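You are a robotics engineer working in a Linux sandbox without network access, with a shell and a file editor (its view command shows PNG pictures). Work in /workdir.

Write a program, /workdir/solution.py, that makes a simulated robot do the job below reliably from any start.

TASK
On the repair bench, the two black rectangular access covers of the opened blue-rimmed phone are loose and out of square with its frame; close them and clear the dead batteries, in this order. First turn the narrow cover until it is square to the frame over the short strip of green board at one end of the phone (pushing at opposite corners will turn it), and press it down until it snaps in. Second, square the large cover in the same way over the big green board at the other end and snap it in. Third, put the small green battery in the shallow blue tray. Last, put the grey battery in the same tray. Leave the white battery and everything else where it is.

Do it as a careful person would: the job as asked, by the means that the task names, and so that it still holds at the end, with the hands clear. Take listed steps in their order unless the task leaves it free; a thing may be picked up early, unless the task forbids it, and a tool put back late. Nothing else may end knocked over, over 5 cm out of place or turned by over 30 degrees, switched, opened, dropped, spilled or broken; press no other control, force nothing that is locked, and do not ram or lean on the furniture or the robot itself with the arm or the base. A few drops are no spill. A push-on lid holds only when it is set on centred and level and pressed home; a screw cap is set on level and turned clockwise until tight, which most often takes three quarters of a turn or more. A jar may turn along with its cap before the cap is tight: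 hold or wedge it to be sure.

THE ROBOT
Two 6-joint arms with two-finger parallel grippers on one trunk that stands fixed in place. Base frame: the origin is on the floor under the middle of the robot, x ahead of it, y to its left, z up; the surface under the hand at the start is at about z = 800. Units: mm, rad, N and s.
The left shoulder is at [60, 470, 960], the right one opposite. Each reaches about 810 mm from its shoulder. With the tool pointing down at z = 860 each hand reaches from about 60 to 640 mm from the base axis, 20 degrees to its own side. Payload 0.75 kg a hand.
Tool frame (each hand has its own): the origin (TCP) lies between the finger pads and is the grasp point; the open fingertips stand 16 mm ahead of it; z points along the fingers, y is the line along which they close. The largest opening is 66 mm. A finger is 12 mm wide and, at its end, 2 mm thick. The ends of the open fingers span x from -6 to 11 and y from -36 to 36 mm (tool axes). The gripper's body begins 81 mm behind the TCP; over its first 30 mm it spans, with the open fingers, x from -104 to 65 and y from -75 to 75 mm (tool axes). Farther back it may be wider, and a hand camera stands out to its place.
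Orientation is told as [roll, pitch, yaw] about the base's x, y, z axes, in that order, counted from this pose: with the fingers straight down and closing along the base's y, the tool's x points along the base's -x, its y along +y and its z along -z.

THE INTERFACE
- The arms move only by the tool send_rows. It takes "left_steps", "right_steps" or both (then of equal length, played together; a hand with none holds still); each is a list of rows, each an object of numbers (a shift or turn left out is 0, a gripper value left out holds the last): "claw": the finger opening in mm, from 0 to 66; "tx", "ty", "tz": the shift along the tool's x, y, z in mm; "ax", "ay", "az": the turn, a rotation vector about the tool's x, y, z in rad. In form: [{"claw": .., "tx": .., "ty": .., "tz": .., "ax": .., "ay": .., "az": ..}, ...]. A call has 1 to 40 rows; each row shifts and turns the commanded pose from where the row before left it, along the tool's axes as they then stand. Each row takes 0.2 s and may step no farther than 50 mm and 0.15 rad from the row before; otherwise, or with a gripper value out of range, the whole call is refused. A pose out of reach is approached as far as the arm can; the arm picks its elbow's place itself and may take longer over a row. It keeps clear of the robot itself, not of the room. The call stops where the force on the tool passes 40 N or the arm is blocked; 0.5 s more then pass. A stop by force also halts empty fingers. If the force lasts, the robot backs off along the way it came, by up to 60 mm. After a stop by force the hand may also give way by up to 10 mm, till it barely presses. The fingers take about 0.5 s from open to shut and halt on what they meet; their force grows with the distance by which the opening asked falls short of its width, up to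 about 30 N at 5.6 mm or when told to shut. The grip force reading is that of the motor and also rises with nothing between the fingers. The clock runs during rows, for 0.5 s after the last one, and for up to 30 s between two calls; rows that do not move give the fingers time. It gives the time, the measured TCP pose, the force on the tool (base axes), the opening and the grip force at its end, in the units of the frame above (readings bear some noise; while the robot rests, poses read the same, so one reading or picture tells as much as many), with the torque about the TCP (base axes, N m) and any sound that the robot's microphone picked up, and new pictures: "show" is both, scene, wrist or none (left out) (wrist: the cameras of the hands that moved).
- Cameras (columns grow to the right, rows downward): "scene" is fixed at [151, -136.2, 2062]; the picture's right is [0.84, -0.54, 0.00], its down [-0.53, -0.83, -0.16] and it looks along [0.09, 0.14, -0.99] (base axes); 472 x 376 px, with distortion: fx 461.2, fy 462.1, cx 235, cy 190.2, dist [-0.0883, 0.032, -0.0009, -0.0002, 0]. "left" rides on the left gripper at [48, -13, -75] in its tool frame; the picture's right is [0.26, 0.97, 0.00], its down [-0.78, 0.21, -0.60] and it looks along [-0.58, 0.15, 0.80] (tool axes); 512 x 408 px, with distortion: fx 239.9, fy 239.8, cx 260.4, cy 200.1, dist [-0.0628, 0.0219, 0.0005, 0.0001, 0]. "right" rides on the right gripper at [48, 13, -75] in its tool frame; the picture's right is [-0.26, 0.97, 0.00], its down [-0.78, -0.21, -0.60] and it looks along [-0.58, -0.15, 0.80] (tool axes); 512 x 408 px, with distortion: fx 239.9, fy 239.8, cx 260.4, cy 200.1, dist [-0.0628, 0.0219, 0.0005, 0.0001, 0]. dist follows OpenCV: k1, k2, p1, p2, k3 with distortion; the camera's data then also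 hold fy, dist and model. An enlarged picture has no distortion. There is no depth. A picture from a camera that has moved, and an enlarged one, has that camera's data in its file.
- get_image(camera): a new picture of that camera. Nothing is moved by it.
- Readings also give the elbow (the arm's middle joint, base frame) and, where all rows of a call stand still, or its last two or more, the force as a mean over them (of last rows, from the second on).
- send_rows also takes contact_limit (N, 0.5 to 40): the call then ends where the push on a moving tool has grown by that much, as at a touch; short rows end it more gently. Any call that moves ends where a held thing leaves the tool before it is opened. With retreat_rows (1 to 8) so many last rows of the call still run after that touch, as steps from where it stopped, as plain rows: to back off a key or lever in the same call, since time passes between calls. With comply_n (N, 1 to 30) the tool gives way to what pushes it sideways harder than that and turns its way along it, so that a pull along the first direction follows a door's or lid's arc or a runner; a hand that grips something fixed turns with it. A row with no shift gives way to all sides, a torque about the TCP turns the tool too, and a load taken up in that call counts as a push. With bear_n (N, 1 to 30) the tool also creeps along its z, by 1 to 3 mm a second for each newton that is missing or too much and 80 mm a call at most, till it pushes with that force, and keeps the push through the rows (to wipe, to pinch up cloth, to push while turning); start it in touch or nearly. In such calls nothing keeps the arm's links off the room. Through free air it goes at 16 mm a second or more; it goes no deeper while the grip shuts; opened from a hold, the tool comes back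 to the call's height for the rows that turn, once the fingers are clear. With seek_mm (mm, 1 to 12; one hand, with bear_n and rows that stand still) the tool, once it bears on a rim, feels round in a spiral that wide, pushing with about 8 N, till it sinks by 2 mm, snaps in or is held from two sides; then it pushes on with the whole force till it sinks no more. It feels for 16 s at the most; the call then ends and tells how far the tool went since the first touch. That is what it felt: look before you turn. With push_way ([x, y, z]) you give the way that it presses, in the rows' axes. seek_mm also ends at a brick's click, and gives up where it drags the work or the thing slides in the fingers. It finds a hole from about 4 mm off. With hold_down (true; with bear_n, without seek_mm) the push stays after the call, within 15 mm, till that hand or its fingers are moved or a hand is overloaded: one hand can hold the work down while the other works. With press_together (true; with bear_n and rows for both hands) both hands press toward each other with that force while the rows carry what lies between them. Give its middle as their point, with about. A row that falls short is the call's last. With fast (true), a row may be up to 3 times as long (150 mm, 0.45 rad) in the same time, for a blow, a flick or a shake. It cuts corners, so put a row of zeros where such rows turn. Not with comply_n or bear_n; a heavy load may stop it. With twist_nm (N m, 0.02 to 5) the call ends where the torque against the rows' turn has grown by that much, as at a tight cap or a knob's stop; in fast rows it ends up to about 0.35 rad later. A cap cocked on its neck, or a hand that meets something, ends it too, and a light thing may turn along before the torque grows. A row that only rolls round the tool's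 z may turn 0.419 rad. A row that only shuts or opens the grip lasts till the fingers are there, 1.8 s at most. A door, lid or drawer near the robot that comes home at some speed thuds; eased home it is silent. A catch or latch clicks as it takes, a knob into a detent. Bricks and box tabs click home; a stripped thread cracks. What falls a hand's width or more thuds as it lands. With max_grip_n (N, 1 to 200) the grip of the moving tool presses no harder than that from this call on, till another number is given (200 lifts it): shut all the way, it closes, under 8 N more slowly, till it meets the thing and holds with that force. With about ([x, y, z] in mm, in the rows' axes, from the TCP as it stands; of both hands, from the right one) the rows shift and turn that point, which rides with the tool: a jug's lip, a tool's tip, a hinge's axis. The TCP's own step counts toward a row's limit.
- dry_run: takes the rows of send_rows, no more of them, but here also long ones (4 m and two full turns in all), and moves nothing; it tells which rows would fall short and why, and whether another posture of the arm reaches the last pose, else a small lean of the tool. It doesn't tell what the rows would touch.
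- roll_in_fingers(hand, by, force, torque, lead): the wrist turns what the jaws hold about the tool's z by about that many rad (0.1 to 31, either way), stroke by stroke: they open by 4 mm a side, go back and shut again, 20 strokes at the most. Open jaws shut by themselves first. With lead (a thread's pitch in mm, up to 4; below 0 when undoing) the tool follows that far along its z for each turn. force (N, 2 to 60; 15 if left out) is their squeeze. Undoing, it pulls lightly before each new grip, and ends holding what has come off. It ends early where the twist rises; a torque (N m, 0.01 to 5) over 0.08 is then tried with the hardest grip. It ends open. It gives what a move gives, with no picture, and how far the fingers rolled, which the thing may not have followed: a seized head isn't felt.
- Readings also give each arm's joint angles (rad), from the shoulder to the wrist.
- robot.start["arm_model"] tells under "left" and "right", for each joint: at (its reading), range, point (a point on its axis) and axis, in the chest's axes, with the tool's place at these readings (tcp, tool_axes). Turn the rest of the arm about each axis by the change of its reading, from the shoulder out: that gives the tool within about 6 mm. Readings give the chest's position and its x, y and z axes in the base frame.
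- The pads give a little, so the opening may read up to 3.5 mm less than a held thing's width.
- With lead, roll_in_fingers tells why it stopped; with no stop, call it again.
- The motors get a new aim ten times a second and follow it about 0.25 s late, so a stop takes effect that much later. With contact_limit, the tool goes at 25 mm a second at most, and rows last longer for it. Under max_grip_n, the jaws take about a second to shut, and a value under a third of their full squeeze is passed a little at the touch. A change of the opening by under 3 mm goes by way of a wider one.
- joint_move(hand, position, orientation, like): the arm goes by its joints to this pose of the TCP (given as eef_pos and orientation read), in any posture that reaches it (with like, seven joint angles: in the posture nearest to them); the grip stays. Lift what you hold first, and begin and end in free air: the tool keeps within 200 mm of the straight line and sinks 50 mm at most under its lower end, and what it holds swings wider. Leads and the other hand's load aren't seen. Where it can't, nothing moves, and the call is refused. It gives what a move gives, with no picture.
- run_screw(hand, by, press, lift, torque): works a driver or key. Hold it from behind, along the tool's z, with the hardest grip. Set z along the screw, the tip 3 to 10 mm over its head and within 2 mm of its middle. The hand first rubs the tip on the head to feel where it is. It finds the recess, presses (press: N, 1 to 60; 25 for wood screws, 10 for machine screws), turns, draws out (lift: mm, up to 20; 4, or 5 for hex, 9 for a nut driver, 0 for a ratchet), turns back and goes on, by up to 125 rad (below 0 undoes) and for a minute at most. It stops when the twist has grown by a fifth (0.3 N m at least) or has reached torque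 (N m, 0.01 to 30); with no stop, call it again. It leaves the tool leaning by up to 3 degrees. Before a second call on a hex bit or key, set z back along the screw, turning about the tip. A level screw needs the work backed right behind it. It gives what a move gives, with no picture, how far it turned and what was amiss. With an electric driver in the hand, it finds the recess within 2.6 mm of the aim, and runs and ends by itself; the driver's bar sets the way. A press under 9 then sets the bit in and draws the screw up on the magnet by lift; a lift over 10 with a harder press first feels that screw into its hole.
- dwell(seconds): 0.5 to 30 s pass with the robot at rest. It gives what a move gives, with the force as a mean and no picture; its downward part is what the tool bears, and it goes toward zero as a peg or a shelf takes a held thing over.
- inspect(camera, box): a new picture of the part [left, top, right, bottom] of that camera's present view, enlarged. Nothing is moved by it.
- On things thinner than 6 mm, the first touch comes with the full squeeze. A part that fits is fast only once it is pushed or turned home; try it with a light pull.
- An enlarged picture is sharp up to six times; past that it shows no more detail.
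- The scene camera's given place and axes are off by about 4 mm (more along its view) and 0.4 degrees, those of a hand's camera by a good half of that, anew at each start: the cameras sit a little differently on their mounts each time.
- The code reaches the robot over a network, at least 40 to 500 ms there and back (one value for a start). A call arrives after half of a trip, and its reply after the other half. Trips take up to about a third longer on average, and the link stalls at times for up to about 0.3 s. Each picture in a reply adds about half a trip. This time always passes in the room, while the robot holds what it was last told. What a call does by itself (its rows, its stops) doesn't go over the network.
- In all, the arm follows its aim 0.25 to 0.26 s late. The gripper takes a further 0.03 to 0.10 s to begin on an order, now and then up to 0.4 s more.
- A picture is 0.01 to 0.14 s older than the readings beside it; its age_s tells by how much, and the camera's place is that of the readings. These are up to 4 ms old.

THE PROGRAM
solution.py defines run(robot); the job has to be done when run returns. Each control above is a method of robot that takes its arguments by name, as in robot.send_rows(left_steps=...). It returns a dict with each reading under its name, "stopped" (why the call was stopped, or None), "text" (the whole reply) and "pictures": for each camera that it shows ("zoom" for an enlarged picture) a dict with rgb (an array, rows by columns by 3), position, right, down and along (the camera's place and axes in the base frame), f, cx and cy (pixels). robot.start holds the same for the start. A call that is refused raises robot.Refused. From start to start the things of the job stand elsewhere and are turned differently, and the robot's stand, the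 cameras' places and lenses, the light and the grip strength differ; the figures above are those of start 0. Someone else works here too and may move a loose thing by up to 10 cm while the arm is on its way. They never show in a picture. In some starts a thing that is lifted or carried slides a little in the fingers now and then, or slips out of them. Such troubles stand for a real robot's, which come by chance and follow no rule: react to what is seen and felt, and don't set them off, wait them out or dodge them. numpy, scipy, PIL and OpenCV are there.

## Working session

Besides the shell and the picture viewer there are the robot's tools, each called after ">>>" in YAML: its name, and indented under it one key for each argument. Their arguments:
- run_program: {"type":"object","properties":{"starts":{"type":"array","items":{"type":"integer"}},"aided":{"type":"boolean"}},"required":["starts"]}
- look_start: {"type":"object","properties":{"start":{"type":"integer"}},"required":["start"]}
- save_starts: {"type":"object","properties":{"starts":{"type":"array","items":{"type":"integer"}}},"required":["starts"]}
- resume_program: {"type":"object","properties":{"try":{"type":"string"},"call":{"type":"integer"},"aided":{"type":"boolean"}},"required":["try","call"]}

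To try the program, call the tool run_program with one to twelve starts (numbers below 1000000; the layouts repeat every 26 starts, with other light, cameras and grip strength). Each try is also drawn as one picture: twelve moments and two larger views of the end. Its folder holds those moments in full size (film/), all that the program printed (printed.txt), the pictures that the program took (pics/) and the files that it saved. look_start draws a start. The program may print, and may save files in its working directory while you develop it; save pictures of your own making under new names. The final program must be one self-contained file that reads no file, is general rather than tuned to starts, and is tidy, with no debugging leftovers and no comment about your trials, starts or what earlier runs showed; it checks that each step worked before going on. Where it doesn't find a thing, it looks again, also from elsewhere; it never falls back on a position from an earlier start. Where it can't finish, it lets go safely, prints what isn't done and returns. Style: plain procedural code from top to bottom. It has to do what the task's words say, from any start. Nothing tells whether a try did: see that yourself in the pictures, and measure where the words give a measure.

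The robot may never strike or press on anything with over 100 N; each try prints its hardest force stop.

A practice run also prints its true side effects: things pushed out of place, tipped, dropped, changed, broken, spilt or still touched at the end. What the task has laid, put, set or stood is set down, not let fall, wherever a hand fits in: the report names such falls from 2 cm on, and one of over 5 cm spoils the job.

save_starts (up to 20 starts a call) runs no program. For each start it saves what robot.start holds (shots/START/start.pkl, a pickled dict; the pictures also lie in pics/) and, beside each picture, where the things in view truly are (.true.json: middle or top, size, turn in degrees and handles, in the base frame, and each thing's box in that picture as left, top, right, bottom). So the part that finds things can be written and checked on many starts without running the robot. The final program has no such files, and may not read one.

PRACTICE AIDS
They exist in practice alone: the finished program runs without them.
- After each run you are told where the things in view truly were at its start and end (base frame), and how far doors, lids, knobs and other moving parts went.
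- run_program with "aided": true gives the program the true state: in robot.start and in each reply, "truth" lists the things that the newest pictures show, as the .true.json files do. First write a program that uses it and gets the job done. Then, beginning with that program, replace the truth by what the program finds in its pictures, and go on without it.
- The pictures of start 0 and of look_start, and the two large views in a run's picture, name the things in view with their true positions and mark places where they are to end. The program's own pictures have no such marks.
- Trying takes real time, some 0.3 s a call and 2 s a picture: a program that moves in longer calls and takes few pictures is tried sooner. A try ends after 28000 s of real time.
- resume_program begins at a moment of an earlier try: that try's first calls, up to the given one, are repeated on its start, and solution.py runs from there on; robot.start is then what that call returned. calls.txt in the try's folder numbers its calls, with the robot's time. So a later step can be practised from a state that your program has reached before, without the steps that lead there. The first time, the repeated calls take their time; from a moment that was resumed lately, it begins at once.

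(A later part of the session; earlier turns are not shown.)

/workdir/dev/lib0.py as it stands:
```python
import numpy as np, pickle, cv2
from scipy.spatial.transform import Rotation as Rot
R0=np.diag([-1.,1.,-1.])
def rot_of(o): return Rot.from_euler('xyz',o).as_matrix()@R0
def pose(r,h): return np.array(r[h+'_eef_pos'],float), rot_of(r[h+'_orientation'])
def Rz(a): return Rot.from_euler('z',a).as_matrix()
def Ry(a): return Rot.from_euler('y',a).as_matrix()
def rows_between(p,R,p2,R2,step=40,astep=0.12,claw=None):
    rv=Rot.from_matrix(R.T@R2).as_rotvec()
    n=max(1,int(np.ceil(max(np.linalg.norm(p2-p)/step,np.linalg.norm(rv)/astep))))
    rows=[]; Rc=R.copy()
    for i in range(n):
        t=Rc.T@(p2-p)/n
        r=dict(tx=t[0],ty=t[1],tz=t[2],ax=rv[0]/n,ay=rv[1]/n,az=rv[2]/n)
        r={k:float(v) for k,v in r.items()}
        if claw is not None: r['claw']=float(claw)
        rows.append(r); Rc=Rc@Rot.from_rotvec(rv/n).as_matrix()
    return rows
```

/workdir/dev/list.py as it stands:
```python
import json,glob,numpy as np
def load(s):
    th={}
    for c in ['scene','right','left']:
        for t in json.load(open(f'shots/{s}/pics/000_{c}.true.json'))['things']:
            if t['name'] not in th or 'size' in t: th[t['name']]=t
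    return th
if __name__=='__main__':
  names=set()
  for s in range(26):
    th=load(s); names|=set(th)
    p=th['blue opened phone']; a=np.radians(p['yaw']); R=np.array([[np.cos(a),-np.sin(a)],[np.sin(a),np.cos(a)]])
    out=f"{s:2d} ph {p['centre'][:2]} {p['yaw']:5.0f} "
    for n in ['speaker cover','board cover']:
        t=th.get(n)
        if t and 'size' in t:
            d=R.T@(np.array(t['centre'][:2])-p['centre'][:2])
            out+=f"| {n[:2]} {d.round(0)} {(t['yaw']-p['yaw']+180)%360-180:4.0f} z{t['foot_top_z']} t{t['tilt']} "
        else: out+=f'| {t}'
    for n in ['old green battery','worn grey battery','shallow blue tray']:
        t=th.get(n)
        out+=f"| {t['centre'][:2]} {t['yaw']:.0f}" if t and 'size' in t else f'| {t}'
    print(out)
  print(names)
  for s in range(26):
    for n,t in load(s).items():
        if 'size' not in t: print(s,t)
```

View /workdir/dev/m.png

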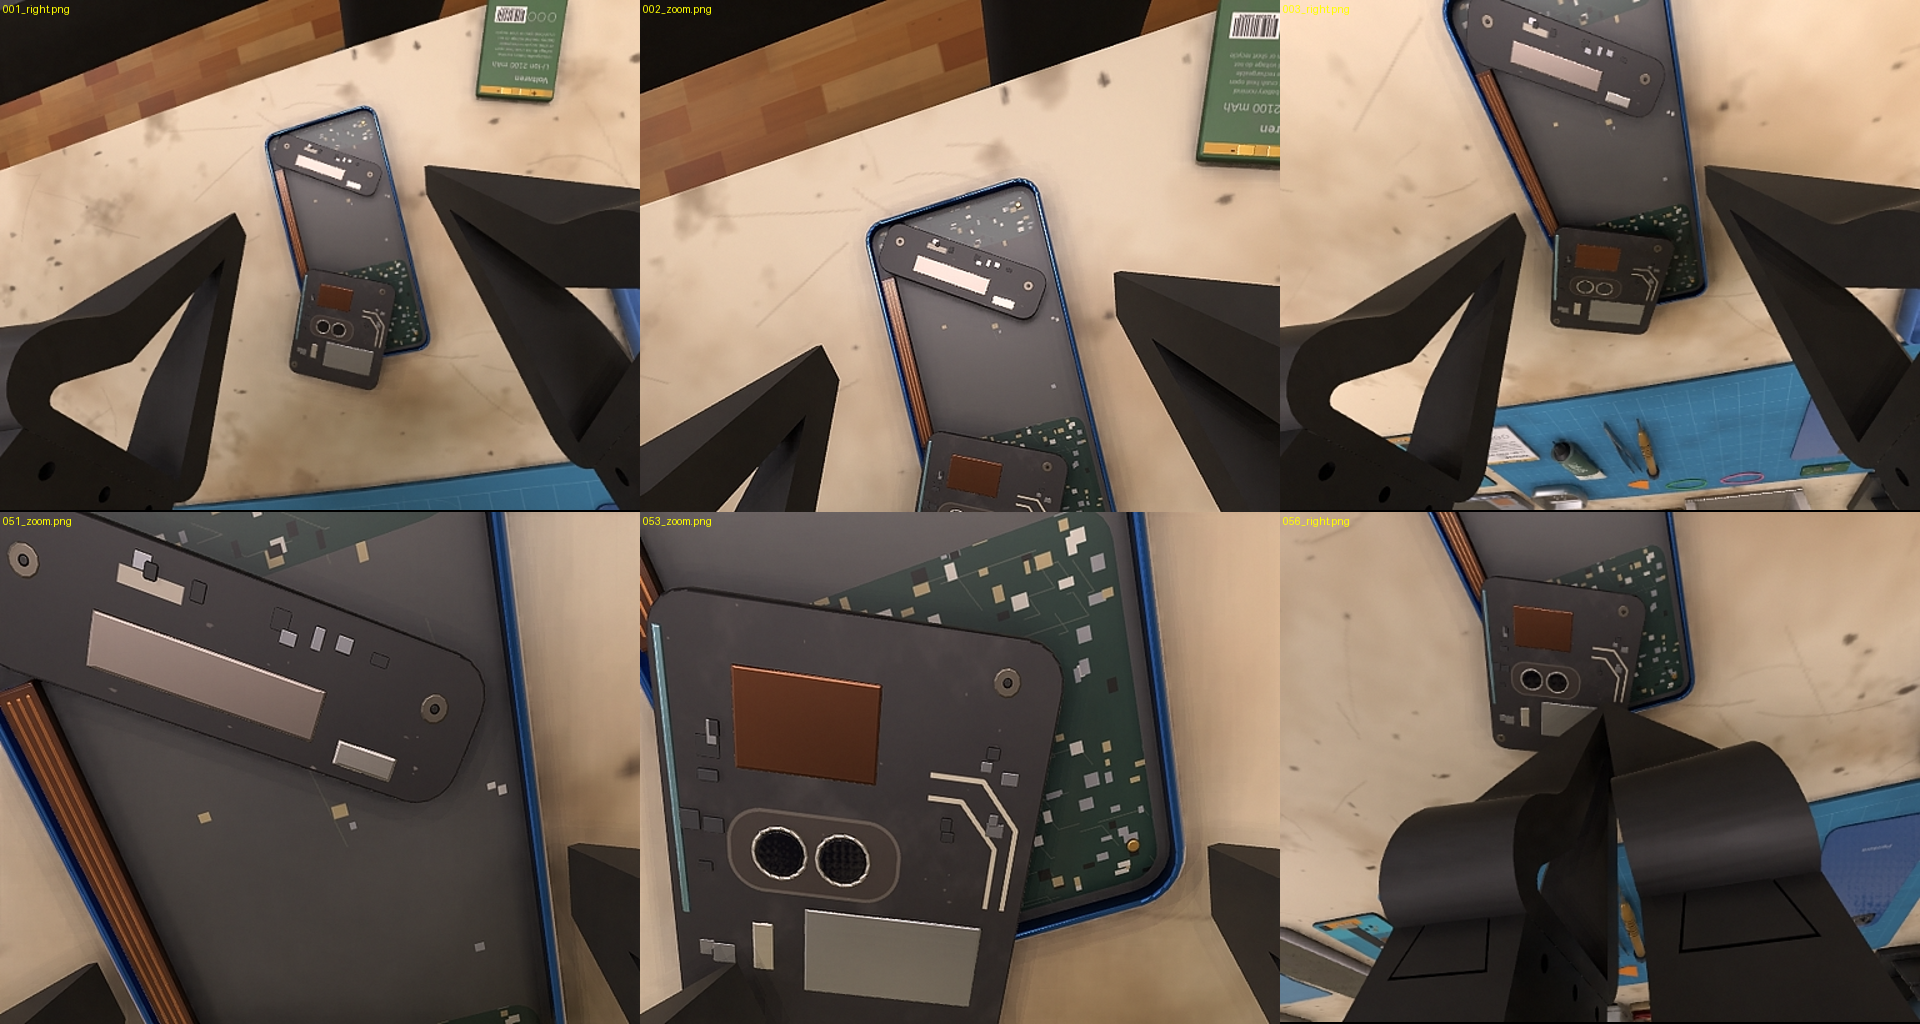

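```bash
cd /workdir; cat >> dev/lib0.py <<'E'
JI=[0,1,3,4,5,6]
def fk(model,q):
    """q: 7 readings -> tcp, R, jacobian (6x6), chest axes"""
    R=np.eye(3); t=np.zeros(3); ax=[]; pt=[]
    for j in JI:
        a=np.array(model['axis'][j]); a=a/np.linalg.norm(a); c=np.array(model['point'][j])
        ax.append(R@a); pt.append(R@c+t)
        Rj=Rot.from_rotvec(a*(q[j]-model['at'][j])).as_matrix()
        t=R@(c-Rj@c)+t; R=R@Rj
    p=R@np.array(model['tcp'])+t
    T=R@np.array(model['tool_axes']).T
    J=np.array([np.r_[np.cross(a,p-c),a] for a,c in zip(ax,pt)]).T
    return p+[0,0,960],T,J
E
cat > dev/a1.py <<'E'
import sys; sys.path.insert(0,'dev')
from lib0 import *
np.set_printoptions(suppress=True,linewidth=200)
st=pickle.load(open('shots/0/start.pkl','rb')); M=st['arm_model']['right']
log=[r for r in pickle.load(open('runs/003_start0/log.pkl','rb')) if 'right_eef_pos' in r and 'zoom' not in r['pictures']]
import re
cm=[[float(x) for x in re.search(r'cmd \[(.*?)\]',l).group(1).split()] for l in open('runs/003_start0/printed.txt') if l.startswith('cmd')]
print(len(log),len(cm))
for r,c in list(zip(log,cm))[1:]:
    q=r['right_joint angles']; p,T,J=fk(M,q); m,Rm=pose(r,'right')
    e=np.r_[m-c,Rot.from_matrix(Rm@R0.T).as_rotvec()]
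    dq=np.linalg.solve(J,e)
    tau=J.T@np.r_[np.array(r['right_contact_force'])/1000,r['right_moment']]
    print(c,(p-m).round(1),np.array(q)[JI],(dq*1000).round(1),tau.round(2))
E
python3 dev/a1.py
```

```text
45 45
[371.0, -143.0, 860.0] [-0.1 -0.   0.2] [0.805 0.489 1.592 0.016 1.084 0.794] [ -5.3  27.  -10.5  14.7   6.1 -13.4] [-0.67 -0.32 -5.68 -0.18 -3.7  -0.01]
[371.0, -143.0, 860.0] [ 0.9 -0.4  0.1] [0.806 0.489 1.592 0.01  1.082 0.801] [-2.9 25.5 -8.1 10.8  3.  -8.3] [-0.02  0.37 -4.46  0.07 -3.11 -0.01]
[371.0, -143.0, 860.0] [ 0.1  0.1 -0.2] [0.808 0.489 1.593 0.01  1.082 0.801] [-3.  25.  -7.5 10.8  2.9 -8.3] [-0.59  0.19 -4.22 -0.13 -2.87  0.02]
[371.0, -143.0, 860.0] [ 0.2  0.1 -0.3] [0.808 0.489 1.593 0.01  1.082 0.801] [-2.8 24.6 -7.3 10.8  3.  -8.2] [-0.47  0.35 -4.   -0.11 -2.8  -0.  ]
[372.0, -143.0, 860.0] [0.3 0.3 0.5] [0.808 0.487 1.593 0.01  1.082 0.801] [-1.2 22.4 -3.8 10.9  1.8 -6.6] [-0.54  1.02 -2.49 -0.13 -2.01 -0.01]
[373.0, -143.0, 860.0] [0.5 0.5 0.3] [0.808 0.487 1.593 0.01  1.08  0.801] [ 0.4 20.5 -1.3 10.9  1.1 -5. ] [ 0.19  0.55 -2.29  0.18 -1.61  0.05]
[374.0, -143.0, 860.0] [0.3 0.3 0.2] [0.806 0.487 1.593 0.01  1.08  0.801] [ 0.1 18.7  1.5 10.1 -0.5 -3. ] [ 0.02  1.2  -0.73  0.11 -0.91  0.05]
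[375.0, -143.0, 860.0] [ 0.2  0.2 -0. ] [0.805 0.487 1.593 0.01  1.08  0.801] [ 0.4 16.3  4.9 10.9 -2.2 -3. ] [0.27 2.4  2.06 0.21 0.4  0.08]
[376.0, -143.0, 860.0] [ 0.1  0.3 -0.4] [0.803 0.487 1.593 0.01  1.08  0.799] [-0.  13.4  8.4 10.1 -3.5 -2. ] [-0.    3.1   3.33  0.1   0.9   0.09]
[377.0, -143.0, 860.0] [ 0.9 -0.   0.9] [0.801 0.485 1.588 0.01  1.082 0.798] [ 1.1 12.   7.3 10.8 -3.1 -2.2] [0.51 3.03 3.66 0.28 1.15 0.07]
[376.0, -143.0, 860.0] [ 0.3 -0.5  0.5] [0.801 0.485 1.588 0.01  1.084 0.798] [-0.7 14.4  1.6 10.7  0.2 -3.9] [-0.    1.5   0.02  0.09 -0.68  0.04]
[375.0, -143.0, 860.0] [ 0.1 -0.2  0.3] [0.801 0.485 1.588 0.01  1.084 0.798] [-2.4 15.1 -0.4  9.1  0.1 -4.8] [ 0.09  0.46 -2.14  0.12 -1.7   0.03]
[374.0, -143.0, 860.0] [ 0.1 -0.3  0.2] [0.801 0.485 1.59  0.01  1.082 0.798] [-3.8 17.1 -2.4  9.1  0.1 -6.2] [-0.23 -0.85 -5.03 -0.03 -2.98  0.02]
[373.0, -143.0, 860.0] [ 0.1 -0.3 -0.3] [0.803 0.485 1.592 0.01  1.082 0.798] [-4.1 18.2 -3.8 10.6  1.8 -9.3] [-0.26 -0.51 -4.93 -0.05 -3.1   0.  ]
[372.0, -143.0, 860.0] [ 0.5  0.2 -0. ] [0.805 0.485 1.593 0.01  1.08  0.799] [-3.2 20.2 -5.4  9.1  2.8 -7.7] [-0.47 -0.4  -5.04 -0.14 -3.15 -0.03]
[371.0, -143.0, 860.0] [ 0.2 -0.4  0.4] [0.806 0.483 1.602 0.01  1.079 0.801] [-3.5 21.7 -0.8  9.2  1.  -8.2] [-0.72 -0.39 -5.42 -0.21 -3.44 -0.02]
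[371.0, -142.0, 860.0] [0.2 0.5 0.4] [0.81  0.483 1.602 0.01  1.077 0.805] [-2.8 18.1  5.6 11.  -3.4 -8.3] [-0.3   0.58 -3.24 -0.09 -2.28 -0.03]
[371.0, -141.0, 860.0] [0.5 0.2 0.3] [0.81  0.483 1.602 0.01  1.077 0.805] [-3.4 15.9  9.1 11.  -4.7 -8.9] [ 0.11  2.01  0.22  0.04 -0.64 -0.06]
[371.0, -140.0, 860.0] [-0.   0.2  0. ] [0.812 0.483 1.602 0.01  1.077 0.806] [-3.2 13.6 12.   9.4 -6.6 -8. ] [-0.75  3.02  2.94 -0.27  0.67 -0.01]
[371.0, -139.0, 860.0] [ 0.1 -0.1 -0.2] [0.813 0.482 1.597 0.01  1.08  0.808] [-3.1 11.2  8.4  9.3 -2.  -7.7] [-0.02  2.92  3.52  0.01  1.07 -0.01]
[371.0, -138.0, 860.0] [0.1 0.2 0.6] [0.815 0.482 1.593 0.01  1.08  0.81 ] [-3.1 10.4  8.9  9.3 -4.6 -7.7] [-0.53  2.91  4.19 -0.19  1.55 -0.  ]
[371.0, -137.0, 860.0] [ 0.3 -0.1  0.2] [0.817 0.482 1.585 0.01  1.087 0.812] [-1.8  6.7  5.7  9.2 -0.5 -6.2] [ 0.09  2.65  4.1   0.01  1.56 -0.  ]
[371.0, -138.0, 860.0] [ 0.2 -0.2  0.2] [0.817 0.482 1.583 0.01  1.087 0.812] [-0.5  9.7 -1.8 10.   3.2 -5.3] [-0.34  1.79  1.91 -0.1   0.44 -0.02]
[371.0, -139.0, 860.0] [ 0.1 -0.3  0.1] [0.817 0.482 1.583 0.01  1.087 0.812] [ 1.6 11.3 -5.   8.3  3.4 -2.3] [ 0.08  0.17 -1.79  0.08 -1.15  0.  ]
[371.0, -140.0, 860.0] [ 0.2 -0.2  0.1] [0.817 0.482 1.583 0.01  1.087 0.812] [ 3.1 13.  -7.9  8.3  4.6 -0.8] [ 0.27  0.02 -2.33  0.18 -1.46  0.07]
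[371.0, -141.0, 860.0] [-0.  -0.1 -0.1] [0.817 0.482 1.585 0.01  1.086 0.812] [ 4.2 14.7 -9.4  8.4  4.3  0.2] [ 0.19 -1.17 -4.81  0.15 -2.7   0.02]
[371.0, -142.0, 860.0] [ 0.  -0.5 -0.5] [0.813 0.482 1.592 0.01  1.084 0.812] [ 2.3 16.5 -7.   8.5  4.4  1.2] [ 0.22 -0.8  -4.89  0.21 -2.9   0.06]
[371.0, -143.0, 860.0] [-0.2  0.3  0.5] [0.812 0.48  1.595 0.01  1.082 0.808] [ 1.2 17.7 -5.7  8.5  1.9  0.1] [ 0.28 -0.61 -5.15  0.2  -3.15  0.06]
[371.0, -143.0, 861.0] [ 0.3 -0.1  0.5] [0.81  0.48  1.595 0.01  1.082 0.808] [ 0.6 18.9 -3.9  8.5 -1.1 -0.5] [ 0.23  0.37 -3.39  0.16 -2.59  0.06]
[371.0, -143.0, 862.0] [0.4 0.  0.5] [0.81  0.48  1.595 0.01  1.082 0.808] [ 0.6 20.1 -2.1  8.5 -4.  -0.5] [-0.14  0.33 -3.81 -0.01 -3.04 -0.  ]
[371.0, -143.0, 863.0] [-0.1 -0.2 -0.3] [0.81  0.48  1.597 0.01  1.084 0.808] [ 0.1 21.4 -1.7  8.6 -2.9 -0.1] [-0.47  0.7  -2.93 -0.11 -2.57  0.07]
[371.0, -143.0, 864.0] [ 0.  -0.   0.5] [0.81  0.478 1.597 0.01  1.087 0.808] [-0.6 23.5 -1.7 10.3 -0.8 -1.7] [-0.1   1.19 -2.23 -0.   -2.28  0.01]
[371.0, -143.0, 865.0] [-0.3 -0.   0. ] [0.81  0.478 1.597 0.01  1.089 0.808] [-0.8 24.1 -0.8  9.5 -1.6 -1.5] [-0.42  1.62 -0.89 -0.12 -1.53  0.03]
[371.0, -143.0, 866.0] [0.2 0.4 0.4] [0.81  0.478 1.595 0.01  1.089 0.808] [-0.6 25.5 -0.3  9.5 -3.5 -1.4] [ 0.11  2.3  -0.5   0.06 -1.53 -0.  ]
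[371.0, -143.0, 865.0] [0.1 0.4 0.1] [0.81  0.478 1.595 0.01  1.089 0.808] [-1.1 23.2 -1.3 10.3 -0.9 -2.2] [ 0.61 -0.05 -3.95  0.34 -2.57  0.07]
[371.0, -143.0, 864.0] [-0.2 -0.1  0.5] [0.81  0.476 1.597 0.01  1.089 0.808] [-1.  22.  -2.5 10.3  1.5 -2. ] [-0.33  1.33 -1.63 -0.09 -1.62  0.03]
[371.0, -143.0, 863.0] [-0.2 -0.2  0.4] [0.81  0.476 1.597 0.01  1.087 0.808] [-0.5 19.6 -2.7  9.4  0.6 -2. ] [ 0.08  0.3  -2.36  0.09 -1.55  0.02]
[371.0, -143.0, 862.0] [-0.2 -0.2  0.3] [0.81  0.476 1.597 0.01  1.087 0.808] [-0.5 17.8 -3.8  9.3  3.5 -2. ] [-0.1   0.76 -1.86  0.02 -1.42  0.02]
[371.0, -143.0, 861.0] [-0.1  0.3  0.1] [0.81  0.476 1.597 0.01  1.082 0.806] [-0.9 15.6 -4.7  9.3  3.7 -1.4] [ 0.37  0.56 -1.1   0.17 -0.78  0.01]
[371.0, -143.0, 860.0] [-0.2  0.2  0.1] [0.81  0.476 1.597 0.01  1.08  0.806] [-0.9 13.2 -4.4  9.1  1.6 -2.3] [ 0.28 -0.35 -2.56  0.17 -1.42  0.02]
[361.0, -143.0, 845.0] [-0.2 -0.6 -0.2] [0.824 0.476 1.648 0.009 1.025 0.817] [-2.5  8.4 -3.9  9.3  0.3 -9.3] [-0.46 -1.55 -4.01 -0.17 -1.93 -0.03]
[441.0, -143.0, 845.0] [ 0.2 -0.2 -0. ] [0.71  0.618 1.37  0.01  1.148 0.709] [  0.9 -23.   27.9  10.6 -10.5  -1.5] [-0.13  1.23  5.21 -0.07  3.35  0.02]
[441.0, -143.0, 845.0] [ 0.3 -0.2  0.5] [0.707 0.621 1.363 0.012 1.152 0.703] [ -1.9 -19.1  21.2  12.9  -6.9  -5.2] [ 0.54  0.82  4.05  0.11  2.72 -0.03]
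[441.0, -143.0, 845.0] [ 0.1 -0.3  0.5] [0.707 0.621 1.363 0.012 1.152 0.703] [ -2.  -18.4  20.   12.9  -6.3  -5.3] [ 0.17  0.72  3.73 -0.01  2.52  0.02]
```

>>> save_starts:
  starts: [26,27,28,29,30,31,37,41,45,52]

```text
shots/26: start.pkl, pics/000_scene.true.json, pics/000_right.true.json, pics/000_left.true.json
shots/27: start.pkl, pics/000_scene.true.json, pics/000_right.true.json, pics/000_left.true.json
shots/28: start.pkl, pics/000_scene.true.json, pics/000_right.true.json, pics/000_left.true.json
shots/29: start.pkl, pics/000_scene.true.json, pics/000_right.true.json, pics/000_left.true.json
shots/30: start.pkl, pics/000_scene.true.json, pics/000_right.true.json, pics/000_left.true.json
shots/31: start.pkl, pics/000_scene.true.json, pics/000_right.true.json, pics/000_left.true.json
shots/37: start.pkl, pics/000_scene.true.json, pics/000_right.true.json, pics/000_left.true.json
shots/41: start.pkl, pics/000_scene.true.json, pics/000_right.true.json, pics/000_left.true.json
shots/45: start.pkl, pics/000_scene.true.json, pics/000_right.true.json, pics/000_left.true.json
shots/52: start.pkl, pics/000_scene.true.json, pics/000_right.true.json, pics/000_left.true.json
```

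```bash
cd /workdir; cat >> dev/lib0.py <<'E'
def ik(model,p,R,q0):
    q=np.array(q0,float)
    for _ in range(30):
        p1,R1,J=fk(model,q)
        e=np.r_[p-p1,Rot.from_matrix(R@R1.T).as_rotvec()]
        d=np.linalg.solve(J,e); d*=min(1,0.3/max(1e-9,np.abs(d).max()))
        q[JI]+=d
        if np.abs(d).max()<1e-7: break
    return q
E
cat > dev/e2.py <<'E'
def run(robot):
    np.set_printoptions(suppress=True,linewidth=200)
    r=robot.start
    h='right'; M=r['arm_model'][h]
    p,R=pose(r,h)
    log=[]
    def go(p2,R2,claw=None,show=None,tag='',**k):
        nonlocal p,R,r
        rows=rows_between(p,R,np.array(p2,float),R2,claw=claw)
        r=robot.send_rows(right_steps=rows,**({'show':show} if show else {}),**k)
        p,R=np.array(p2,float),R2
        m,Mm=pose(r,h)
        qm=ik(M,m,Mm,r['right_joint angles']); qc=ik(M,p,R,qm)
        print(tag,'cmd',(qc[JI]*1000).round(0),'m-c',((qm-qc)[JI]*1000).round(1),(m-p).round(1),'F',r['right_contact_force'],r['right_moment'],r['time_s'])
        log.append((tag,p,R,qc,qm,r))
        return qc
    q0=go([400,-120,900],R0)
    def goq(q,tag):
        a,b,_=fk(M,q); return go(a,b,tag=tag)
    for s in list(range(0,60,5))+list(range(60,-60,-5))+list(range(-60,61,10))+[60,60,60]:
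        q=q0.copy(); q[JI]+=s/1000*np.array([1,1,1,1,1,1]); goq(q,'sweep')
    for s in [0,100,0,-100,0,200,0,-200,0,0,0]:
        q=q0.copy(); q[JI]+=s/1000*np.array([1,-1,1,1,1,1])*0.7; goq(q,'big')
    pickle.dump(log,open('log.pkl','wb'))
E
cat dev/lib0.py dev/e2.py > solution.py; python3 - <<'E'
import sys; sys.path.insert(0,'dev')
from list import load
for s in [0,26,52,1,27,2,28,11,37]:
    t=load(s); print(s,[(t[n]['centre'],t[n]['yaw']) for n in ['blue opened phone','old green battery','worn grey battery','shallow blue tray']])
E
```

```text
0 [([371.0, -143.0, 804.0], -90.0), ([284.0, -15.0, 802.0], -110.0), ([320.0, 174.0, 802.0], -10.0), ([463.0, 74.0, 806.0], -174.0)]
26 [([371.0, -143.0, 804.0], -90.0), ([284.0, -15.0, 802.0], -110.0), ([320.0, 174.0, 802.0], -10.0), ([463.0, 74.0, 806.0], -174.0)]
52 [([371.0, -143.0, 804.0], -90.0), ([284.0, -15.0, 802.0], -110.0), ([320.0, 174.0, 802.0], -10.0), ([463.0, 74.0, 806.0], -174.0)]
1 [([460.0, -101.0, 804.0], 18.0), ([345.0, 51.0, 802.0], -1.0), ([356.0, 205.0, 802.0], -135.0), ([513.0, 109.0, 806.0], -94.0)]
27 [([460.0, -101.0, 804.0], 18.0), ([345.0, 51.0, 802.0], -1.0), ([356.0, 205.0, 802.0], -135.0), ([513.0, 109.0, 806.0], -94.0)]
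2 [([435.0, -120.0, 804.0], -133.0), ([326.0, 135.0, 802.0], -164.0), ([368.0, 240.0, 802.0], -92.0), ([463.0, 123.0, 806.0], -82.0)]
28 [([435.0, -120.0, 804.0], -133.0), ([326.0, 135.0, 802.0], -164.0), ([368.0, 240.0, 802.0], -92.0), ([463.0, 123.0, 806.0], -82.0)]
11 [([484.0, -81.0, 804.0], -168.0), ([339.0, 51.0, 802.0], -100.0), ([392.0, 188.0, 802.0], -27.0), ([525.0, 98.0, 806.0], 176.0)]
37 [([484.0, -81.0, 804.0], -168.0), ([339.0, 51.0, 802.0], -101.0), ([392.0, 188.0, 802.0], -27.0), ([525.0, 98.0, 806.0], 176.0)]
```

>>> run_program:
  starts: [0,1]
  aided: true

```text
start 0: the program ran to its end; ended at 62 s after 64 calls; force stops 0; side effects: none; picture: runs/005_start0/film.png
truly, at the start (base frame, mm): blue opened phone middle [371.0, -143.0, 804.0], turned -90.0 degrees; old green battery middle [284.0, -15.0, 802.0], turned -110.0 degrees; shallow blue tray middle [463.0, 74.0, 806.0], turned -174.0 degrees; worn grey battery middle [320.0, 174.0, 802.0], turned -10.0 degrees; speaker cover middle [322.0, -144.0, 806.0], turned -124.0 degrees; board cover middle [425.0, -159.0, 809.0], turned -24.0 degrees; board brush middle [620.0, 255.0, 807.0], turned -90.0 degrees; blue back cover middle [645.0, 0.0, 805.0], turned -93.0 degrees
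truly, at the end (base frame, mm): blue opened phone middle [371.0, -143.0, 804.0], turned -90.0 degrees; old green battery middle [284.0, -15.0, 802.0], turned -110.0 degrees; shallow blue tray middle [463.0, 74.0, 806.0], turned -174.0 degrees; worn grey battery middle [320.0, 174.0, 802.0], turned -10.0 degrees; board cover middle [425.0, -159.0, 809.0], turned -24.0 degrees; speaker cover middle [322.0, -144.0, 806.0], turned -124.0 degrees; long tweezers middle [639.0, -203.0, 807.0], turned -88.0 degrees; brass precision screwdriver middle [635.0, -179.0, 809.0], turned -94.0 degrees; work board middle [665.0, -150.0, 802.0], turned -90.0 degrees; blue back cover middle [645.0, 0.0, 805.0], turned -93.0 degrees; full glue tube middle [648.0, -255.0, 812.0], turned -90.0 degrees; new white battery middle [600.0, -320.0, 806.0], turned -90.0 degrees; orange opening pick middle [749.0, -207.0, 804.0], turned -70.0 degrees; rubber band middle [760.0, -90.0, 805.0]; rubber band middle [760.0, -155.0, 805.0]; charging port board middle [760.0, 0.0, 805.0], turned -90.0 degrees
[ -2.5 -10.2  -7.6   1.    1.1  -6.7] [2.7 1.6 6.7] F [-3.9, -4.7, 3.2] [0.2, -0.28, 0.06] 44.5
sweep cmd [ 850.  575. 1401.   51. 1316.  849.] m-c [ 0.3 -9.8 -8.7 -1.3 -1.7 -2.2] [2.7 2.9 6.6] F [-1.0, -2.4, 2.4] [0.16, -0.33, 0.06] 45.4
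sweep cmd [ 860.  585. 1411.   61. 1326.  859.] m-c [  1.3 -14.3  -3.8  -0.8  -3.2   2. ] [1.8 2.7 7.3] F [-2.2, -1.6, 2.9] [0.19, -0.27, 0.03] 46.4
sweep cmd [ 860.  585. 1411.   61. 1326.  859.] m-c [  1.2 -11.1  -4.7   3.    1.4   2.2] [0.7 2.5 6.3] F [-4.3, -4.9, 2.5] [0.19, -0.31, -0.04] 47.2
sweep cmd [ 860.  585. 1411.   61. 1326.  859.] m-c [  1.4 -11.2  -4.3   3.    1.    2.3] [0.6 2.5 6.2] F [-4.4, -5.1, 2.5] [0.18, -0.28, -0.01] 48.1
sweep cmd [ 860.  585. 1411.   61. 1326.  859.] m-c [  1.8 -10.1  -5.3   1.8   2.4   3. ] [0.6 2.4 6. ] F [-3.6, -4.1, 1.3] [0.2, -0.25, -0.04] 49.0
big cmd [ 800.  525. 1351.    1. 1266.  799.] m-c [ 5.7 26.  18.9  8.5 -2.7  7.5] [ -7.9  -1.9 -17.9] F [-1.0, -0.3, -7.1] [-0.15, 0.28, -0.08] 50.1
big cmd [ 870.  455. 1421.   71. 1336.  869.] m-c [ -4.1  23.1   1.5  -0.3 -14.   -6. ] [  2.3  -0.4 -11.2] F [13.9, 15.1, -2.3] [0.19, -0.28, 0.04] 51.2
big cmd [ 800.  525. 1351.    1. 1266.  799.] m-c [  1.3 -14.   15.7   7.5   0.9   1. ] [-4.2 -1.4  2.3] F [-13.1, -12.8, -1.7] [-0.13, 0.33, -0.06] 52.3
big cmd [ 730.  595. 1281.  -69. 1196.  729.] m-c [  0.2 -10.   13.2  13.   -1.8   1.1] [-3.7  0.   1.1] F [-14.2, -13.0, -0.5] [-0.13, 0.23, -0.05] 53.4
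big cmd [ 800.  525. 1351.    1. 1266.  799.] m-c [-4.2 35.9 -8.   4.6 -9.5 -7.7] [  2.1   0.5 -15.3] F [15.5, 14.3, -2.7] [0.1, -0.26, 0.06] 54.4
big cmd [ 940.  385. 1491.  141. 1406.  939.] m-c [  1.2  35.9 -14.1  -4.7 -14.4  -2.1] [  3.6   4.2 -12.3] F [10.7, 16.0, -1.5] [0.18, -0.23, 0.05] 55.7
big cmd [ 800.  525. 1351.    1. 1266.  799.] m-c [ -2.4 -12.1  11.9  10.4   2.9  -0.5] [-2.9 -1.8  2.5] F [-13.2, -11.8, -0.1] [-0.15, 0.25, -0.07] 57.1
big cmd [ 660.  665. 1211. -139. 1126.  659.] m-c [-1.8 -9.   6.  14.3  8.3  1.9] [-3.  -0.5  2.5] F [-15.7, -12.8, -0.5] [-0.1, 0.34, -0.09] 58.4
big cmd [ 800.  525. 1351.    1. 1266.  799.] m-c [-10.   31.3 -19.   -1.5   3.3 -14.6] [ 5.7 -1.6 -9.9] F [14.7, 15.2, -2.6] [0.09, -0.24, 0.1] 59.6
big cmd [ 800.  525. 1351.    1. 1266.  799.] m-c [ -9.3  30.1 -16.9   0.7   5.9 -14.6] [ 4.4 -1.8 -9.9] F [16.3, 14.1, -3.0] [0.13, -0.3, 0.08] 60.5
big cmd [ 800.  525. 1351.    1. 1266.  799.] m-c [ -9.1  29.2 -15.8   0.7   5.7 -14.5] [ 4.2 -1.9 -9.8] F [14.1, 13.9, -2.8] [0.12, -0.3, 0.07] 61.4

start 1: the program ran to its end; ended at 77 s after 64 calls; force stops 0; side effects: none; picture: runs/005_start1/film.png
truly, at the start (base frame, mm): blue opened phone middle [460.0, -101.0, 804.0], turned 18.0 degrees; old green battery middle [345.0, 51.0, 802.0], turned -1.0 degrees; shallow blue tray middle [513.0, 109.0, 806.0], turned -94.0 degrees; worn grey battery middle [356.0, 205.0, 802.0], turned -135.0 degrees; board cover middle [458.0, -44.0, 809.0], turned 84.0 degrees; speaker cover middle [476.0, -147.0, 806.0], turned -16.0 degrees; long tweezers middle [689.0, -153.0, 807.0], turned -88.0 degrees; new white battery middle [650.0, -270.0, 806.0], turned -90.0 degrees; brass precision screwdriver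 middle [685.0, -129.0, 809.0], turned -94.0 degrees; full glue tube middle [698.0, -205.0, 812.0], turned -90.0 degrees; work board middle [715.0, -100.0, 802.0], turned -90.0 degrees
truly, at the end (base frame, mm): blue opened phone middle [460.0, -101.0, 804.0], turned 18.0 degrees; old green battery middle [345.0, 51.0, 802.0], turned -1.0 degrees; shallow blue tray middle [513.0, 109.0, 806.0], turned -94.0 degrees; worn grey battery middle [356.0, 205.0, 802.0], turned -135.0 degrees; speaker cover middle [476.0, -147.0, 806.0], turned -16.0 degrees; board cover middle [458.0, -44.0, 809.0], turned 84.0 degrees; long tweezers middle [689.0, -153.0, 807.0], turned -88.0 degrees; new white battery middle [650.0, -270.0, 806.0], turned -90.0 degrees; brass precision screwdriver middle [685.0, -129.0, 809.0], turned -94.0 degrees; full glue tube middle [698.0, -205.0, 812.0], turned -90.0 degrees; work board middle [715.0, -100.0, 802.0], turned -90.0 degrees; blue back cover middle [695.0, 50.0, 805.0], turned -93.0 degrees; replacement display middle [690.0, -365.0, 801.0], turned -90.0 degrees; orange opening pick middle [799.0, -157.0, 804.0], turned -70.0 degrees; rubber band middle [810.0, -105.0, 805.0]; rubber band middle [810.0, -40.0, 805.0]
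  -8.   -1.6  -3.7  -5.8] [5.1 1.2 7.8] F [0.3, -0.1, 3.1] [0.2, -0.34, 0.03] 55.5
sweep cmd [ 850.  575. 1401.   51. 1316.  849.] m-c [ -3.5 -13.7 -10.6  -2.8  -5.4  -7.8] [5.4 2.8 8.8] F [3.2, 1.5, 4.5] [0.2, -0.38, 0.05] 56.6
sweep cmd [ 860.  585. 1411.   61. 1326.  859.] m-c [ -3.4 -13.3  -1.   -2.3  -5.8  -3.5] [3.4 0.8 6.1] F [-6.1, -9.2, 1.9] [0.25, -0.29, 0.05] 57.9
sweep cmd [ 860.  585. 1411.   61. 1326.  859.] m-c [ -1.9 -11.3  -1.4  -2.4  -2.5  -2.3] [2.4 0.7 5.4] F [-5.4, -9.1, 1.0] [0.26, -0.27, 0.03] 59.0
sweep cmd [ 860.  585. 1411.   61. 1326.  859.] m-c [ -1.6 -11.3  -1.1  -2.7  -2.7  -3.9] [2.3 0.7 5.3] F [-6.1, -8.0, 3.2] [0.22, -0.27, 0.03] 60.1
sweep cmd [ 860.  585. 1411.   61. 1326.  859.] m-c [ -1.9 -10.3  -2.4  -1.2  -1.2  -4.8] [2.2 0.8 5.2] F [-7.2, -8.5, 0.8] [0.21, -0.29, 0.01] 61.2
big cmd [ 800.  525. 1351.    1. 1266.  799.] m-c [ 3.7 24.7 18.8  3.9  0.3  4. ] [ -6.9  -3.5 -17.2] F [0.2, 0.6, -6.5] [-0.19, 0.31, -0.05] 62.6
big cmd [ 870.  455. 1421.   71. 1336.  869.] m-c [ -7.   27.6  -2.5  -3.2 -11.3  -8.2] [  4.   -1.3 -12.2] F [13.8, 16.7, -2.4] [0.19, -0.33, 0.03] 63.9
big cmd [ 800.  525. 1351.    1. 1266.  799.] m-c [  1.1 -15.7  16.9   7.5   1.5   0.9] [-4.4 -1.7  2.8] F [-13.7, -14.5, -0.7] [-0.19, 0.31, -0.05] 65.2
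big cmd [ 730.  595. 1281.  -69. 1196.  729.] m-c [ -0.6 -20.7  22.9  12.3  -0.2  -0.5] [-5.1 -2.   3.7] F [-16.0, -14.0, -0.5] [-0.19, 0.36, -0.09] 66.6
big cmd [ 800.  525. 1351.    1. 1266.  799.] m-c [-5.6 26.6 -2.4 -5.1 -9.3 -8. ] [  3.2  -2.  -12.3] F [16.5, 16.2, -2.0] [0.17, -0.36, 0.04] 67.9
big cmd [ 940.  385. 1491.  141. 1406.  939.] m-c [ -7.6  23.   -1.2  -6.9 -11.9  -8.3] [  4.9  -1.1 -10. ] F [12.3, 15.9, -2.3] [0.23, -0.35, 0.03] 69.4
big cmd [ 800.  525. 1351.    1. 1266.  799.] m-c [ -1.6 -16.1  14.1   8.9   0.5  -4.3] [-2.9 -1.7  3.8] F [-14.2, -13.7, -0.2] [-0.17, 0.33, -0.04] 71.1
big cmd [ 660.  665. 1211. -139. 1126.  659.] m-c [  4.  -11.4   5.3   8.3  10.7   4. ] [-4.2  1.2  4.1] F [-17.2, -13.8, -0.7] [-0.11, 0.36, -0.08] 72.6
big cmd [ 800.  525. 1351.    1. 1266.  799.] m-c [ -2.1  34.5 -14.2  -0.7  -6.9  -9. ] [  3.1   1.5 -12.9] F [15.9, 15.6, -2.4] [0.18, -0.32, 0.06] 74.1
big cmd [ 800.  525. 1351.    1. 1266.  799.] m-c [ -1.3  32.7 -10.8   0.1  -4.8  -8.4] [  1.8   1.  -12.9] F [15.7, 14.8, -3.2] [0.21, -0.33, 0.05] 75.2
big cmd [ 800.  525. 1351.    1. 1266.  799.] m-c [-1.1 31.8 -9.8  0.1 -5.1 -8.2] [  1.6   0.9 -12.8] F [15.1, 14.3, -3.2] [0.17, -0.33, 0.04] 76.4
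```

```bash
cd /workdir; python3 -c "import matplotlib; print(matplotlib.__version__)"; cut -c1-150 runs/005_start0/printed.txt | head -52 | sed 's/  */ /g'
```

```text
 cmd [ 800. 525. 1351. 1. 1266. 799.] m-c [ 3.2 -9.3 -9.2 1.9 3.6 5.6] [0.3 3.1 7.2] F [-0.2, 0.6, 4.6] [-0.22, 0.16, 0.01] 1.9
sweep cmd [ 800. 525. 1351. 1. 1266. 799.] m-c [ 2.2 -7.7 -8.8 3.4 0.1 3.1] [0.8 3.3 6.3] F [2.1, 1.8, 6.1] [-0.25, 0.22, -0.06] 2.8
sweep cmd [ 805. 530. 1356. 6. 1271. 804.] m-c [ -2.7 -5.6 -10.9 3.9 -0.1 -1.3] [2.9 2.1 5.8] F [-3.3, -3.2, 1.8] [0.17, -0.27, 0.03] 3.6
sweep cmd [ 810. 535. 1361. 11. 1276. 809.] m-c [ -2.9 -7.5 -13.8 5. 2.3 -6.3] [3.1 2.6 7.5] F [1.0, -0.3, 4.1] [0.15, -0.25, 0.07] 4.6
sweep cmd [ 815. 540. 1366. 16. 1281. 814.] m-c [ -3.1 -9.8 -13. 3.3 0.1 -8.6] [3.7 2.7 8.4] F [1.5, 0.9, 5.1] [0.18, -0.27, 0.04] 5.5
sweep cmd [ 820. 545. 1371. 21. 1286. 819.] m-c [ -0.7 -10.2 -7.7 3.7 -4.7 -1.1] [2.4 3.2 7. ] F [3.3, 1.1, 4.5] [-0.03, -0.02, 0.08] 6.5
sweep cmd [ 825. 550. 1376. 26. 1291. 824.] m-c [-1.8 -9.1 -7.4 3.2 -5. -5. ] [2.9 2.7 6.3] F [3.1, 2.6, 4.7] [-0.06, -0.05, 0.07] 7.4
sweep cmd [ 830. 555. 1381. 31. 1296. 829.] m-c [ -2.5 -10.4 -4.6 5.5 -6.5 -2.5] [2.5 2.5 6.1] F [2.1, 3.3, 4.9] [-0.11, 0.02, 0.06] 8.3
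sweep cmd [ 835. 560. 1386. 36. 1301. 834.] m-c [-2. -9.7 -6.7 4.5 -7.8 -3.8] [3.1 3.2 6.2] F [1.1, 1.2, 4.0] [0.16, -0.3, -0.01] 9.2
sweep cmd [ 840. 565. 1391. 41. 1306. 839.] m-c [-3.8 -7.7 -5.7 3.6 -1.3 -6. ] [2.6 1.3 5. ] F [-3.2, -5.2, 1.3] [0.18, -0.26, 0.05] 10.1
sweep cmd [ 845. 570. 1396. 46. 1311. 844.] m-c [ -1.1 -11.2 -4.5 -0.9 -3.6 -6.2] [2.6 1.9 6.3] F [3.1, 3.3, 4.7] [-0.19, 0.15, 0.04] 11.0
sweep cmd [ 850. 575. 1401. 51. 1316. 849.] m-c [ -2.5 -13.5 -5. 1.3 -6. -3.6] [3.4 2.4 7.3] F [2.2, 1.2, 5.2] [0.23, -0.27, 0.07] 11.9
sweep cmd [ 855. 580. 1406. 56. 1321. 854.] m-c [ -2.3 -11.3 -3.6 1.6 -1.1 -6.8] [2.2 1.4 6. ] F [-2.2, -3.5, 2.5] [0.16, -0.27, 0.04] 12.8
sweep cmd [ 860. 585. 1411. 61. 1326. 859.] m-c [ -4.8 -12.5 -3.8 2.8 -2. -5.5] [3.2 1.1 6.6] F [-0.1, -1.2, 4.2] [0.18, -0.27, 0.07] 13.6
sweep cmd [ 855. 580. 1406. 56. 1321. 854.] m-c [ 0.7 -5.7 2.9 4.1 -0.9 -0. ] [-0.9 0.6 1.9] F [-1.2, -1.3, 1.6] [0.03, 0.1, -0.02] 14.5
sweep cmd [ 850. 575. 1401. 51. 1316. 849.] m-c [ 3.6 -2.3 9.7 4.4 -3.5 3.8] [-3.3 0. -1.4] F [-1.4, -1.3, -0.5] [-0.17, 0.25, -0.07] 15.4
sweep cmd [ 845. 570. 1396. 46. 1311. 844.] m-c [ 2.7 2.9 13.1 8. 2.5 5.5] [-5.3 -1.8 -4.4] F [-7.7, -7.4, -3.1] [0.14, -0.05, -0.11] 16.4
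sweep cmd [ 840. 565. 1391. 41. 1306. 839.] m-c [ 1.6 6.1 17.3 8.9 -6.3 2.7] [-5. -1.9 -7.3] F [0.2, 2.5, -3.4] [-0.19, 0.27, -0.03] 17.3
sweep cmd [ 835. 560. 1386. 36. 1301. 834.] m-c [ 2.3 14. 14.8 4.9 -0.1 0.8] [ -5.4 -3. -10.2] F [-4.7, -5.2, -4.3] [-0.22, 0.29, -0.07] 18.2
sweep cmd [ 830. 555. 1381. 31. 1296. 829.] m-c [ 3.1 17.2 9.7 4.9 3.7 4.2] [ -5.3 -2.3 -10.4] F [-4.3, -2.8, -5.0] [-0.2, 0.21, -0.05] 19.1
sweep cmd [ 825. 550. 1376. 26. 1291. 824.] m-c [ 4.1 22.6 7.9 4.2 4.2 5.7] [ -5.5 -2. -12.6] F [-1.6, -2.0, -6.1] [-0.14, 0.27, -0.01] 19.9
sweep cmd [ 820. 545. 1371. 21. 1286. 819.] m-c [ 2.4 26.4 6.2 4.8 -4.4 1.4] [ -3.7 -0.9 -14.2] F [2.6, 4.4, -6.5] [0.01, 0.03, -0.06] 21.0
sweep cmd [ 815. 540. 1366. 16. 1281. 814.] m-c [ 3.7 30.5 -1.7 4. 6.8 6. ] [ -4.1 -0.6 -14. ] F [-1.6, -0.6, -7.3] [0.14, 0.0, -0.06] 21.9
sweep cmd [ 810. 535. 1361. 11. 1276. 809.] m-c [ 2.5 32.8 -2.3 5.9 8.2 6.4] [ -4.1 -0.9 -15.1] F [1.6, 2.6, -6.3] [-0.14, 0.27, -0.07] 22.8
sweep cmd [ 805. 530. 1356. 6. 1271. 804.] m-c [ 1.4 34.1 0.2 8.2 8.4 -0.5] [ -4.5 -1.5 -16.5] F [-0.1, -0.3, -7.9] [0.01, 0.1, -0.07] 23.8
sweep cmd [ 800. 525. 1351. 1. 1266. 799.] m-c [ 2.2 33.7 -1.6 9.8 11.5 3.7] [ -5. -0.9 -15.9] F [-1.0, -0.3, -7.4] [-0.03, 0.14, -0.07] 24.6
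sweep cmd [ 795. 520. 1346. -4. 1261. 794.] m-c [ 3. 30.7 0.4 5.3 10.8 0.8] [ -4.7 -1.3 -15.1] F [2.0, 4.6, -7.2] [-0.2, 0.21, -0.04] 25.5
sweep cmd [ 790. 515. 1341. -9. 1256. 789.] m-c [ 0.4 28.4 4. 11.5 1.8 -0.1] [ -4. -0.6 -15.1] F [6.5, 5.7, -4.5] [-0.14, 0.22, -0.06] 26.4
sweep cmd [ 785. 510. 1336. -14. 1251. 784.] m-c [ 1.9 32.5 0. 3.9 7.5 3.4] [ -3.5 -1.2 -16.1] F [-0.1, 0.3, -7.3] [0.1, 0.05, -0.02] 27.4
sweep cmd [ 780. 505. 1331. -19. 1246. 779.] m-c [-0.8 26.6 8.5 8.2 3.6 3.7] [ -4. -2.4 -15.8] F [2.5, 3.3, -6.5] [-0.14, 0.3, -0.12] 28.3
sweep cmd [ 775. 500. 1326. -24. 1241. 774.] m-c [ 1.5 26.9 10.8 5.3 5.3 2.3] [ -5.1 -2.5 -16.7] F [-0.9, 0.8, -7.7] [-0.13, 0.24, -0.07] 29.2
sweep cmd [ 770. 495. 1321. -29. 1236. 769.] m-c [-2.1 31.7 1.2 11.6 8.7 0.8] [ -3.3 -1.6 -16.5] F [-0.1, 0.1, -7.9] [-0.09, 0.08, -0.03] 30.1
sweep cmd [ 765. 490. 1316. -34. 1231. 764.] m-c [ 1.5 30.7 2.4 8.4 10.5 0.6] [ -4.5 -1.1 -16.5] F [-0.4, 0.1, -7.7] [-0.1, 0.23, -0.07] 31.0
sweep cmd [ 760. 485. 1311. -39. 1226. 759.] m-c [ 1.6 31.4 2.8 7.6 2.2 1.8] [ -3.2 0. -16.9] F [6.0, 6.0, -4.6] [-0.18, 0.31, -0.08] 31.9
sweep cmd [ 755. 480. 1306. -44. 1221. 754.] m-c [-0.4 32.4 4.4 12.6 5.2 2.3] [ -3.9 -0.7 -18.1] F [3.1, 3.0, -6.2] [-0.12, 0.2, -0.05] 32.8
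sweep cmd [ 750. 475. 1301. -49. 1216. 749.] m-c [-1.7 29.7 9.9 11.2 0.5 -2.8] [ -3.5 -1.6 -18.5] F [5.0, 5.9, -5.1] [-0.17, 0.24, -0.05] 33.7
sweep cmd [ 745. 470. 1296. -54. 1211. 744.] m-c [-0.6 28.6 11.4 9.2 -2.9 0.5] [ -3.2 -1.1 -18.4] F [6.2, 5.6, -4.8] [-0.14, 0.28, -0.04] 34.6
sweep cmd [ 740. 465. 1291. -59. 1206. 739.] m-c [ 0.6 30.5 9.1 9.1 0.9 4.5] [ -3.7 -0.6 -18.8] F [-0.5, -1.3, -7.4] [0.1, 0.06, -0.05] 35.5
sweep cmd [ 750. 475. 1301. -49. 1216. 749.] m-c [-4.4 19.9 0.3 3.2 -9.4 -3.8] [ 2. -0.4 -10.1] F [12.4, 10.4, -1.7] [0.16, -0.27, 0.09] 36.4
sweep cmd [ 760. 485. 1311. -39. 1226. 759.] m-c [ -2.9 11. -10.9 4. -2.2 -7. ] [ 2.7 1.5 -2.1] F [4.5, 5.8, 0.1] [0.16, -0.26, 0.05] 37.3
sweep cmd [ 770. 495. 1321. -29. 1236. 769.] m-c [ -4. -0.1 -4.3 6.4 -10. -2.8] [2.8 1.6 1.5] F [5.5, 4.7, 2.8] [0.15, -0.27, 0.07] 38.2
sweep cmd [ 780. 505. 1331. -19. 1246. 779.] m-c [-1.2 -9.6 3. -1.3 -8.6 -3.3] [1.5 0.3 4. ] F [5.1, 5.0, 5.6] [-0.26, 0.13, 0.06] 39.1
sweep cmd [ 790. 515. 1341. -9. 1256. 789.] m-c [ -2.4 -13.1 -0.4 1.8 -8.1 -2.6] [2.2 1.1 6.7] F [2.3, 1.5, 4.0] [0.17, -0.29, 0.09] 40.0
sweep cmd [ 800. 525. 1351. 1. 1266. 799.] m-c [ -3.1 -17.5 11.8 5. -16.2 -7.8] [1. 0.2 5.2] F [2.9, 2.8, 4.9] [-0.21, 0.07, 0.04] 40.9
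sweep cmd [ 810. 535. 1361. 11. 1276. 809.] m-c [ 0.2 -14.1 3. -0.8 -7.8 -0.6] [1.1 1.1 5.9] F [-2.7, -3.5, 2.8] [0.18, -0.27, 0.03] 41.8
sweep cmd [ 820. 545. 1371. 21. 1286. 819.] m-c [ -5.8 -13.3 -2.4 6.4 -6.9 -10.1] [3.2 1.2 7. ] F [2.6, 0.6, 3.3] [0.16, -0.28, 0.06] 42.7
sweep cmd [ 830. 555. 1381. 31. 1296. 829.] m-c [ -1.5 -10.3 -7. -0.4 -4. -0.6] [3.1 2.2 6.7] F [2.7, 1.2, 4.7] [0.17, -0.24, 0.03] 43.6
sweep cmd [ 840. 565. 1391. 41. 1306. 839.] m-c [ -2.5 -10.2 -7.6 1. 1.1 -6.7] [2.7 1.6 6.7] F [-3.9, -4.7, 3.2] [0.2, -0.28, 0.06] 44.5
sweep cmd [ 850. 575. 1401. 51. 1316. 849.] m-c [ 0.3 -9.8 -8.7 -1.3 -1.7 -2.2] [2.7 2.9 6.6] F [-1.0, -2.4, 2.4] [0.16, -0.33, 0.06] 45.4
sweep cmd [ 860. 585. 1411. 61. 1326. 859.] m-c [ 1.3 -14.3 -3.8 -0.8 -3.2 2. ] [1.8 2.7 7.3] F [-2.2, -1.6, 2.9] [0.19, -0.27, 0.03] 46.4
sweep cmd [ 860. 585. 1411. 61. 1326. 859.] m-c [ 1.2 -11.1 -4.7 3. 1.4 2.2] [0.7 2.5 6.3] F [-4.3, -4.9, 2.5] [0.19, -0.31, -0.04] 47.2
sweep cmd [ 860. 585. 1411. 61. 1326. 859.] m-c [ 1.4 -11.2 -4.3 3. 1. 2.3] [0.6 2.5 6.2] F [-4.4, -5.1, 2.5] [0.18, -0.28, -0.01] 48.1Traceback (most recent call last):
  File "<string>", line 1, in <module>
    import matplotlib; print(matplotlib.__version__)
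    ^^^^^^^^^^^^^^^^^
ModuleNotFoundError: No module named 'matplotlib'
```

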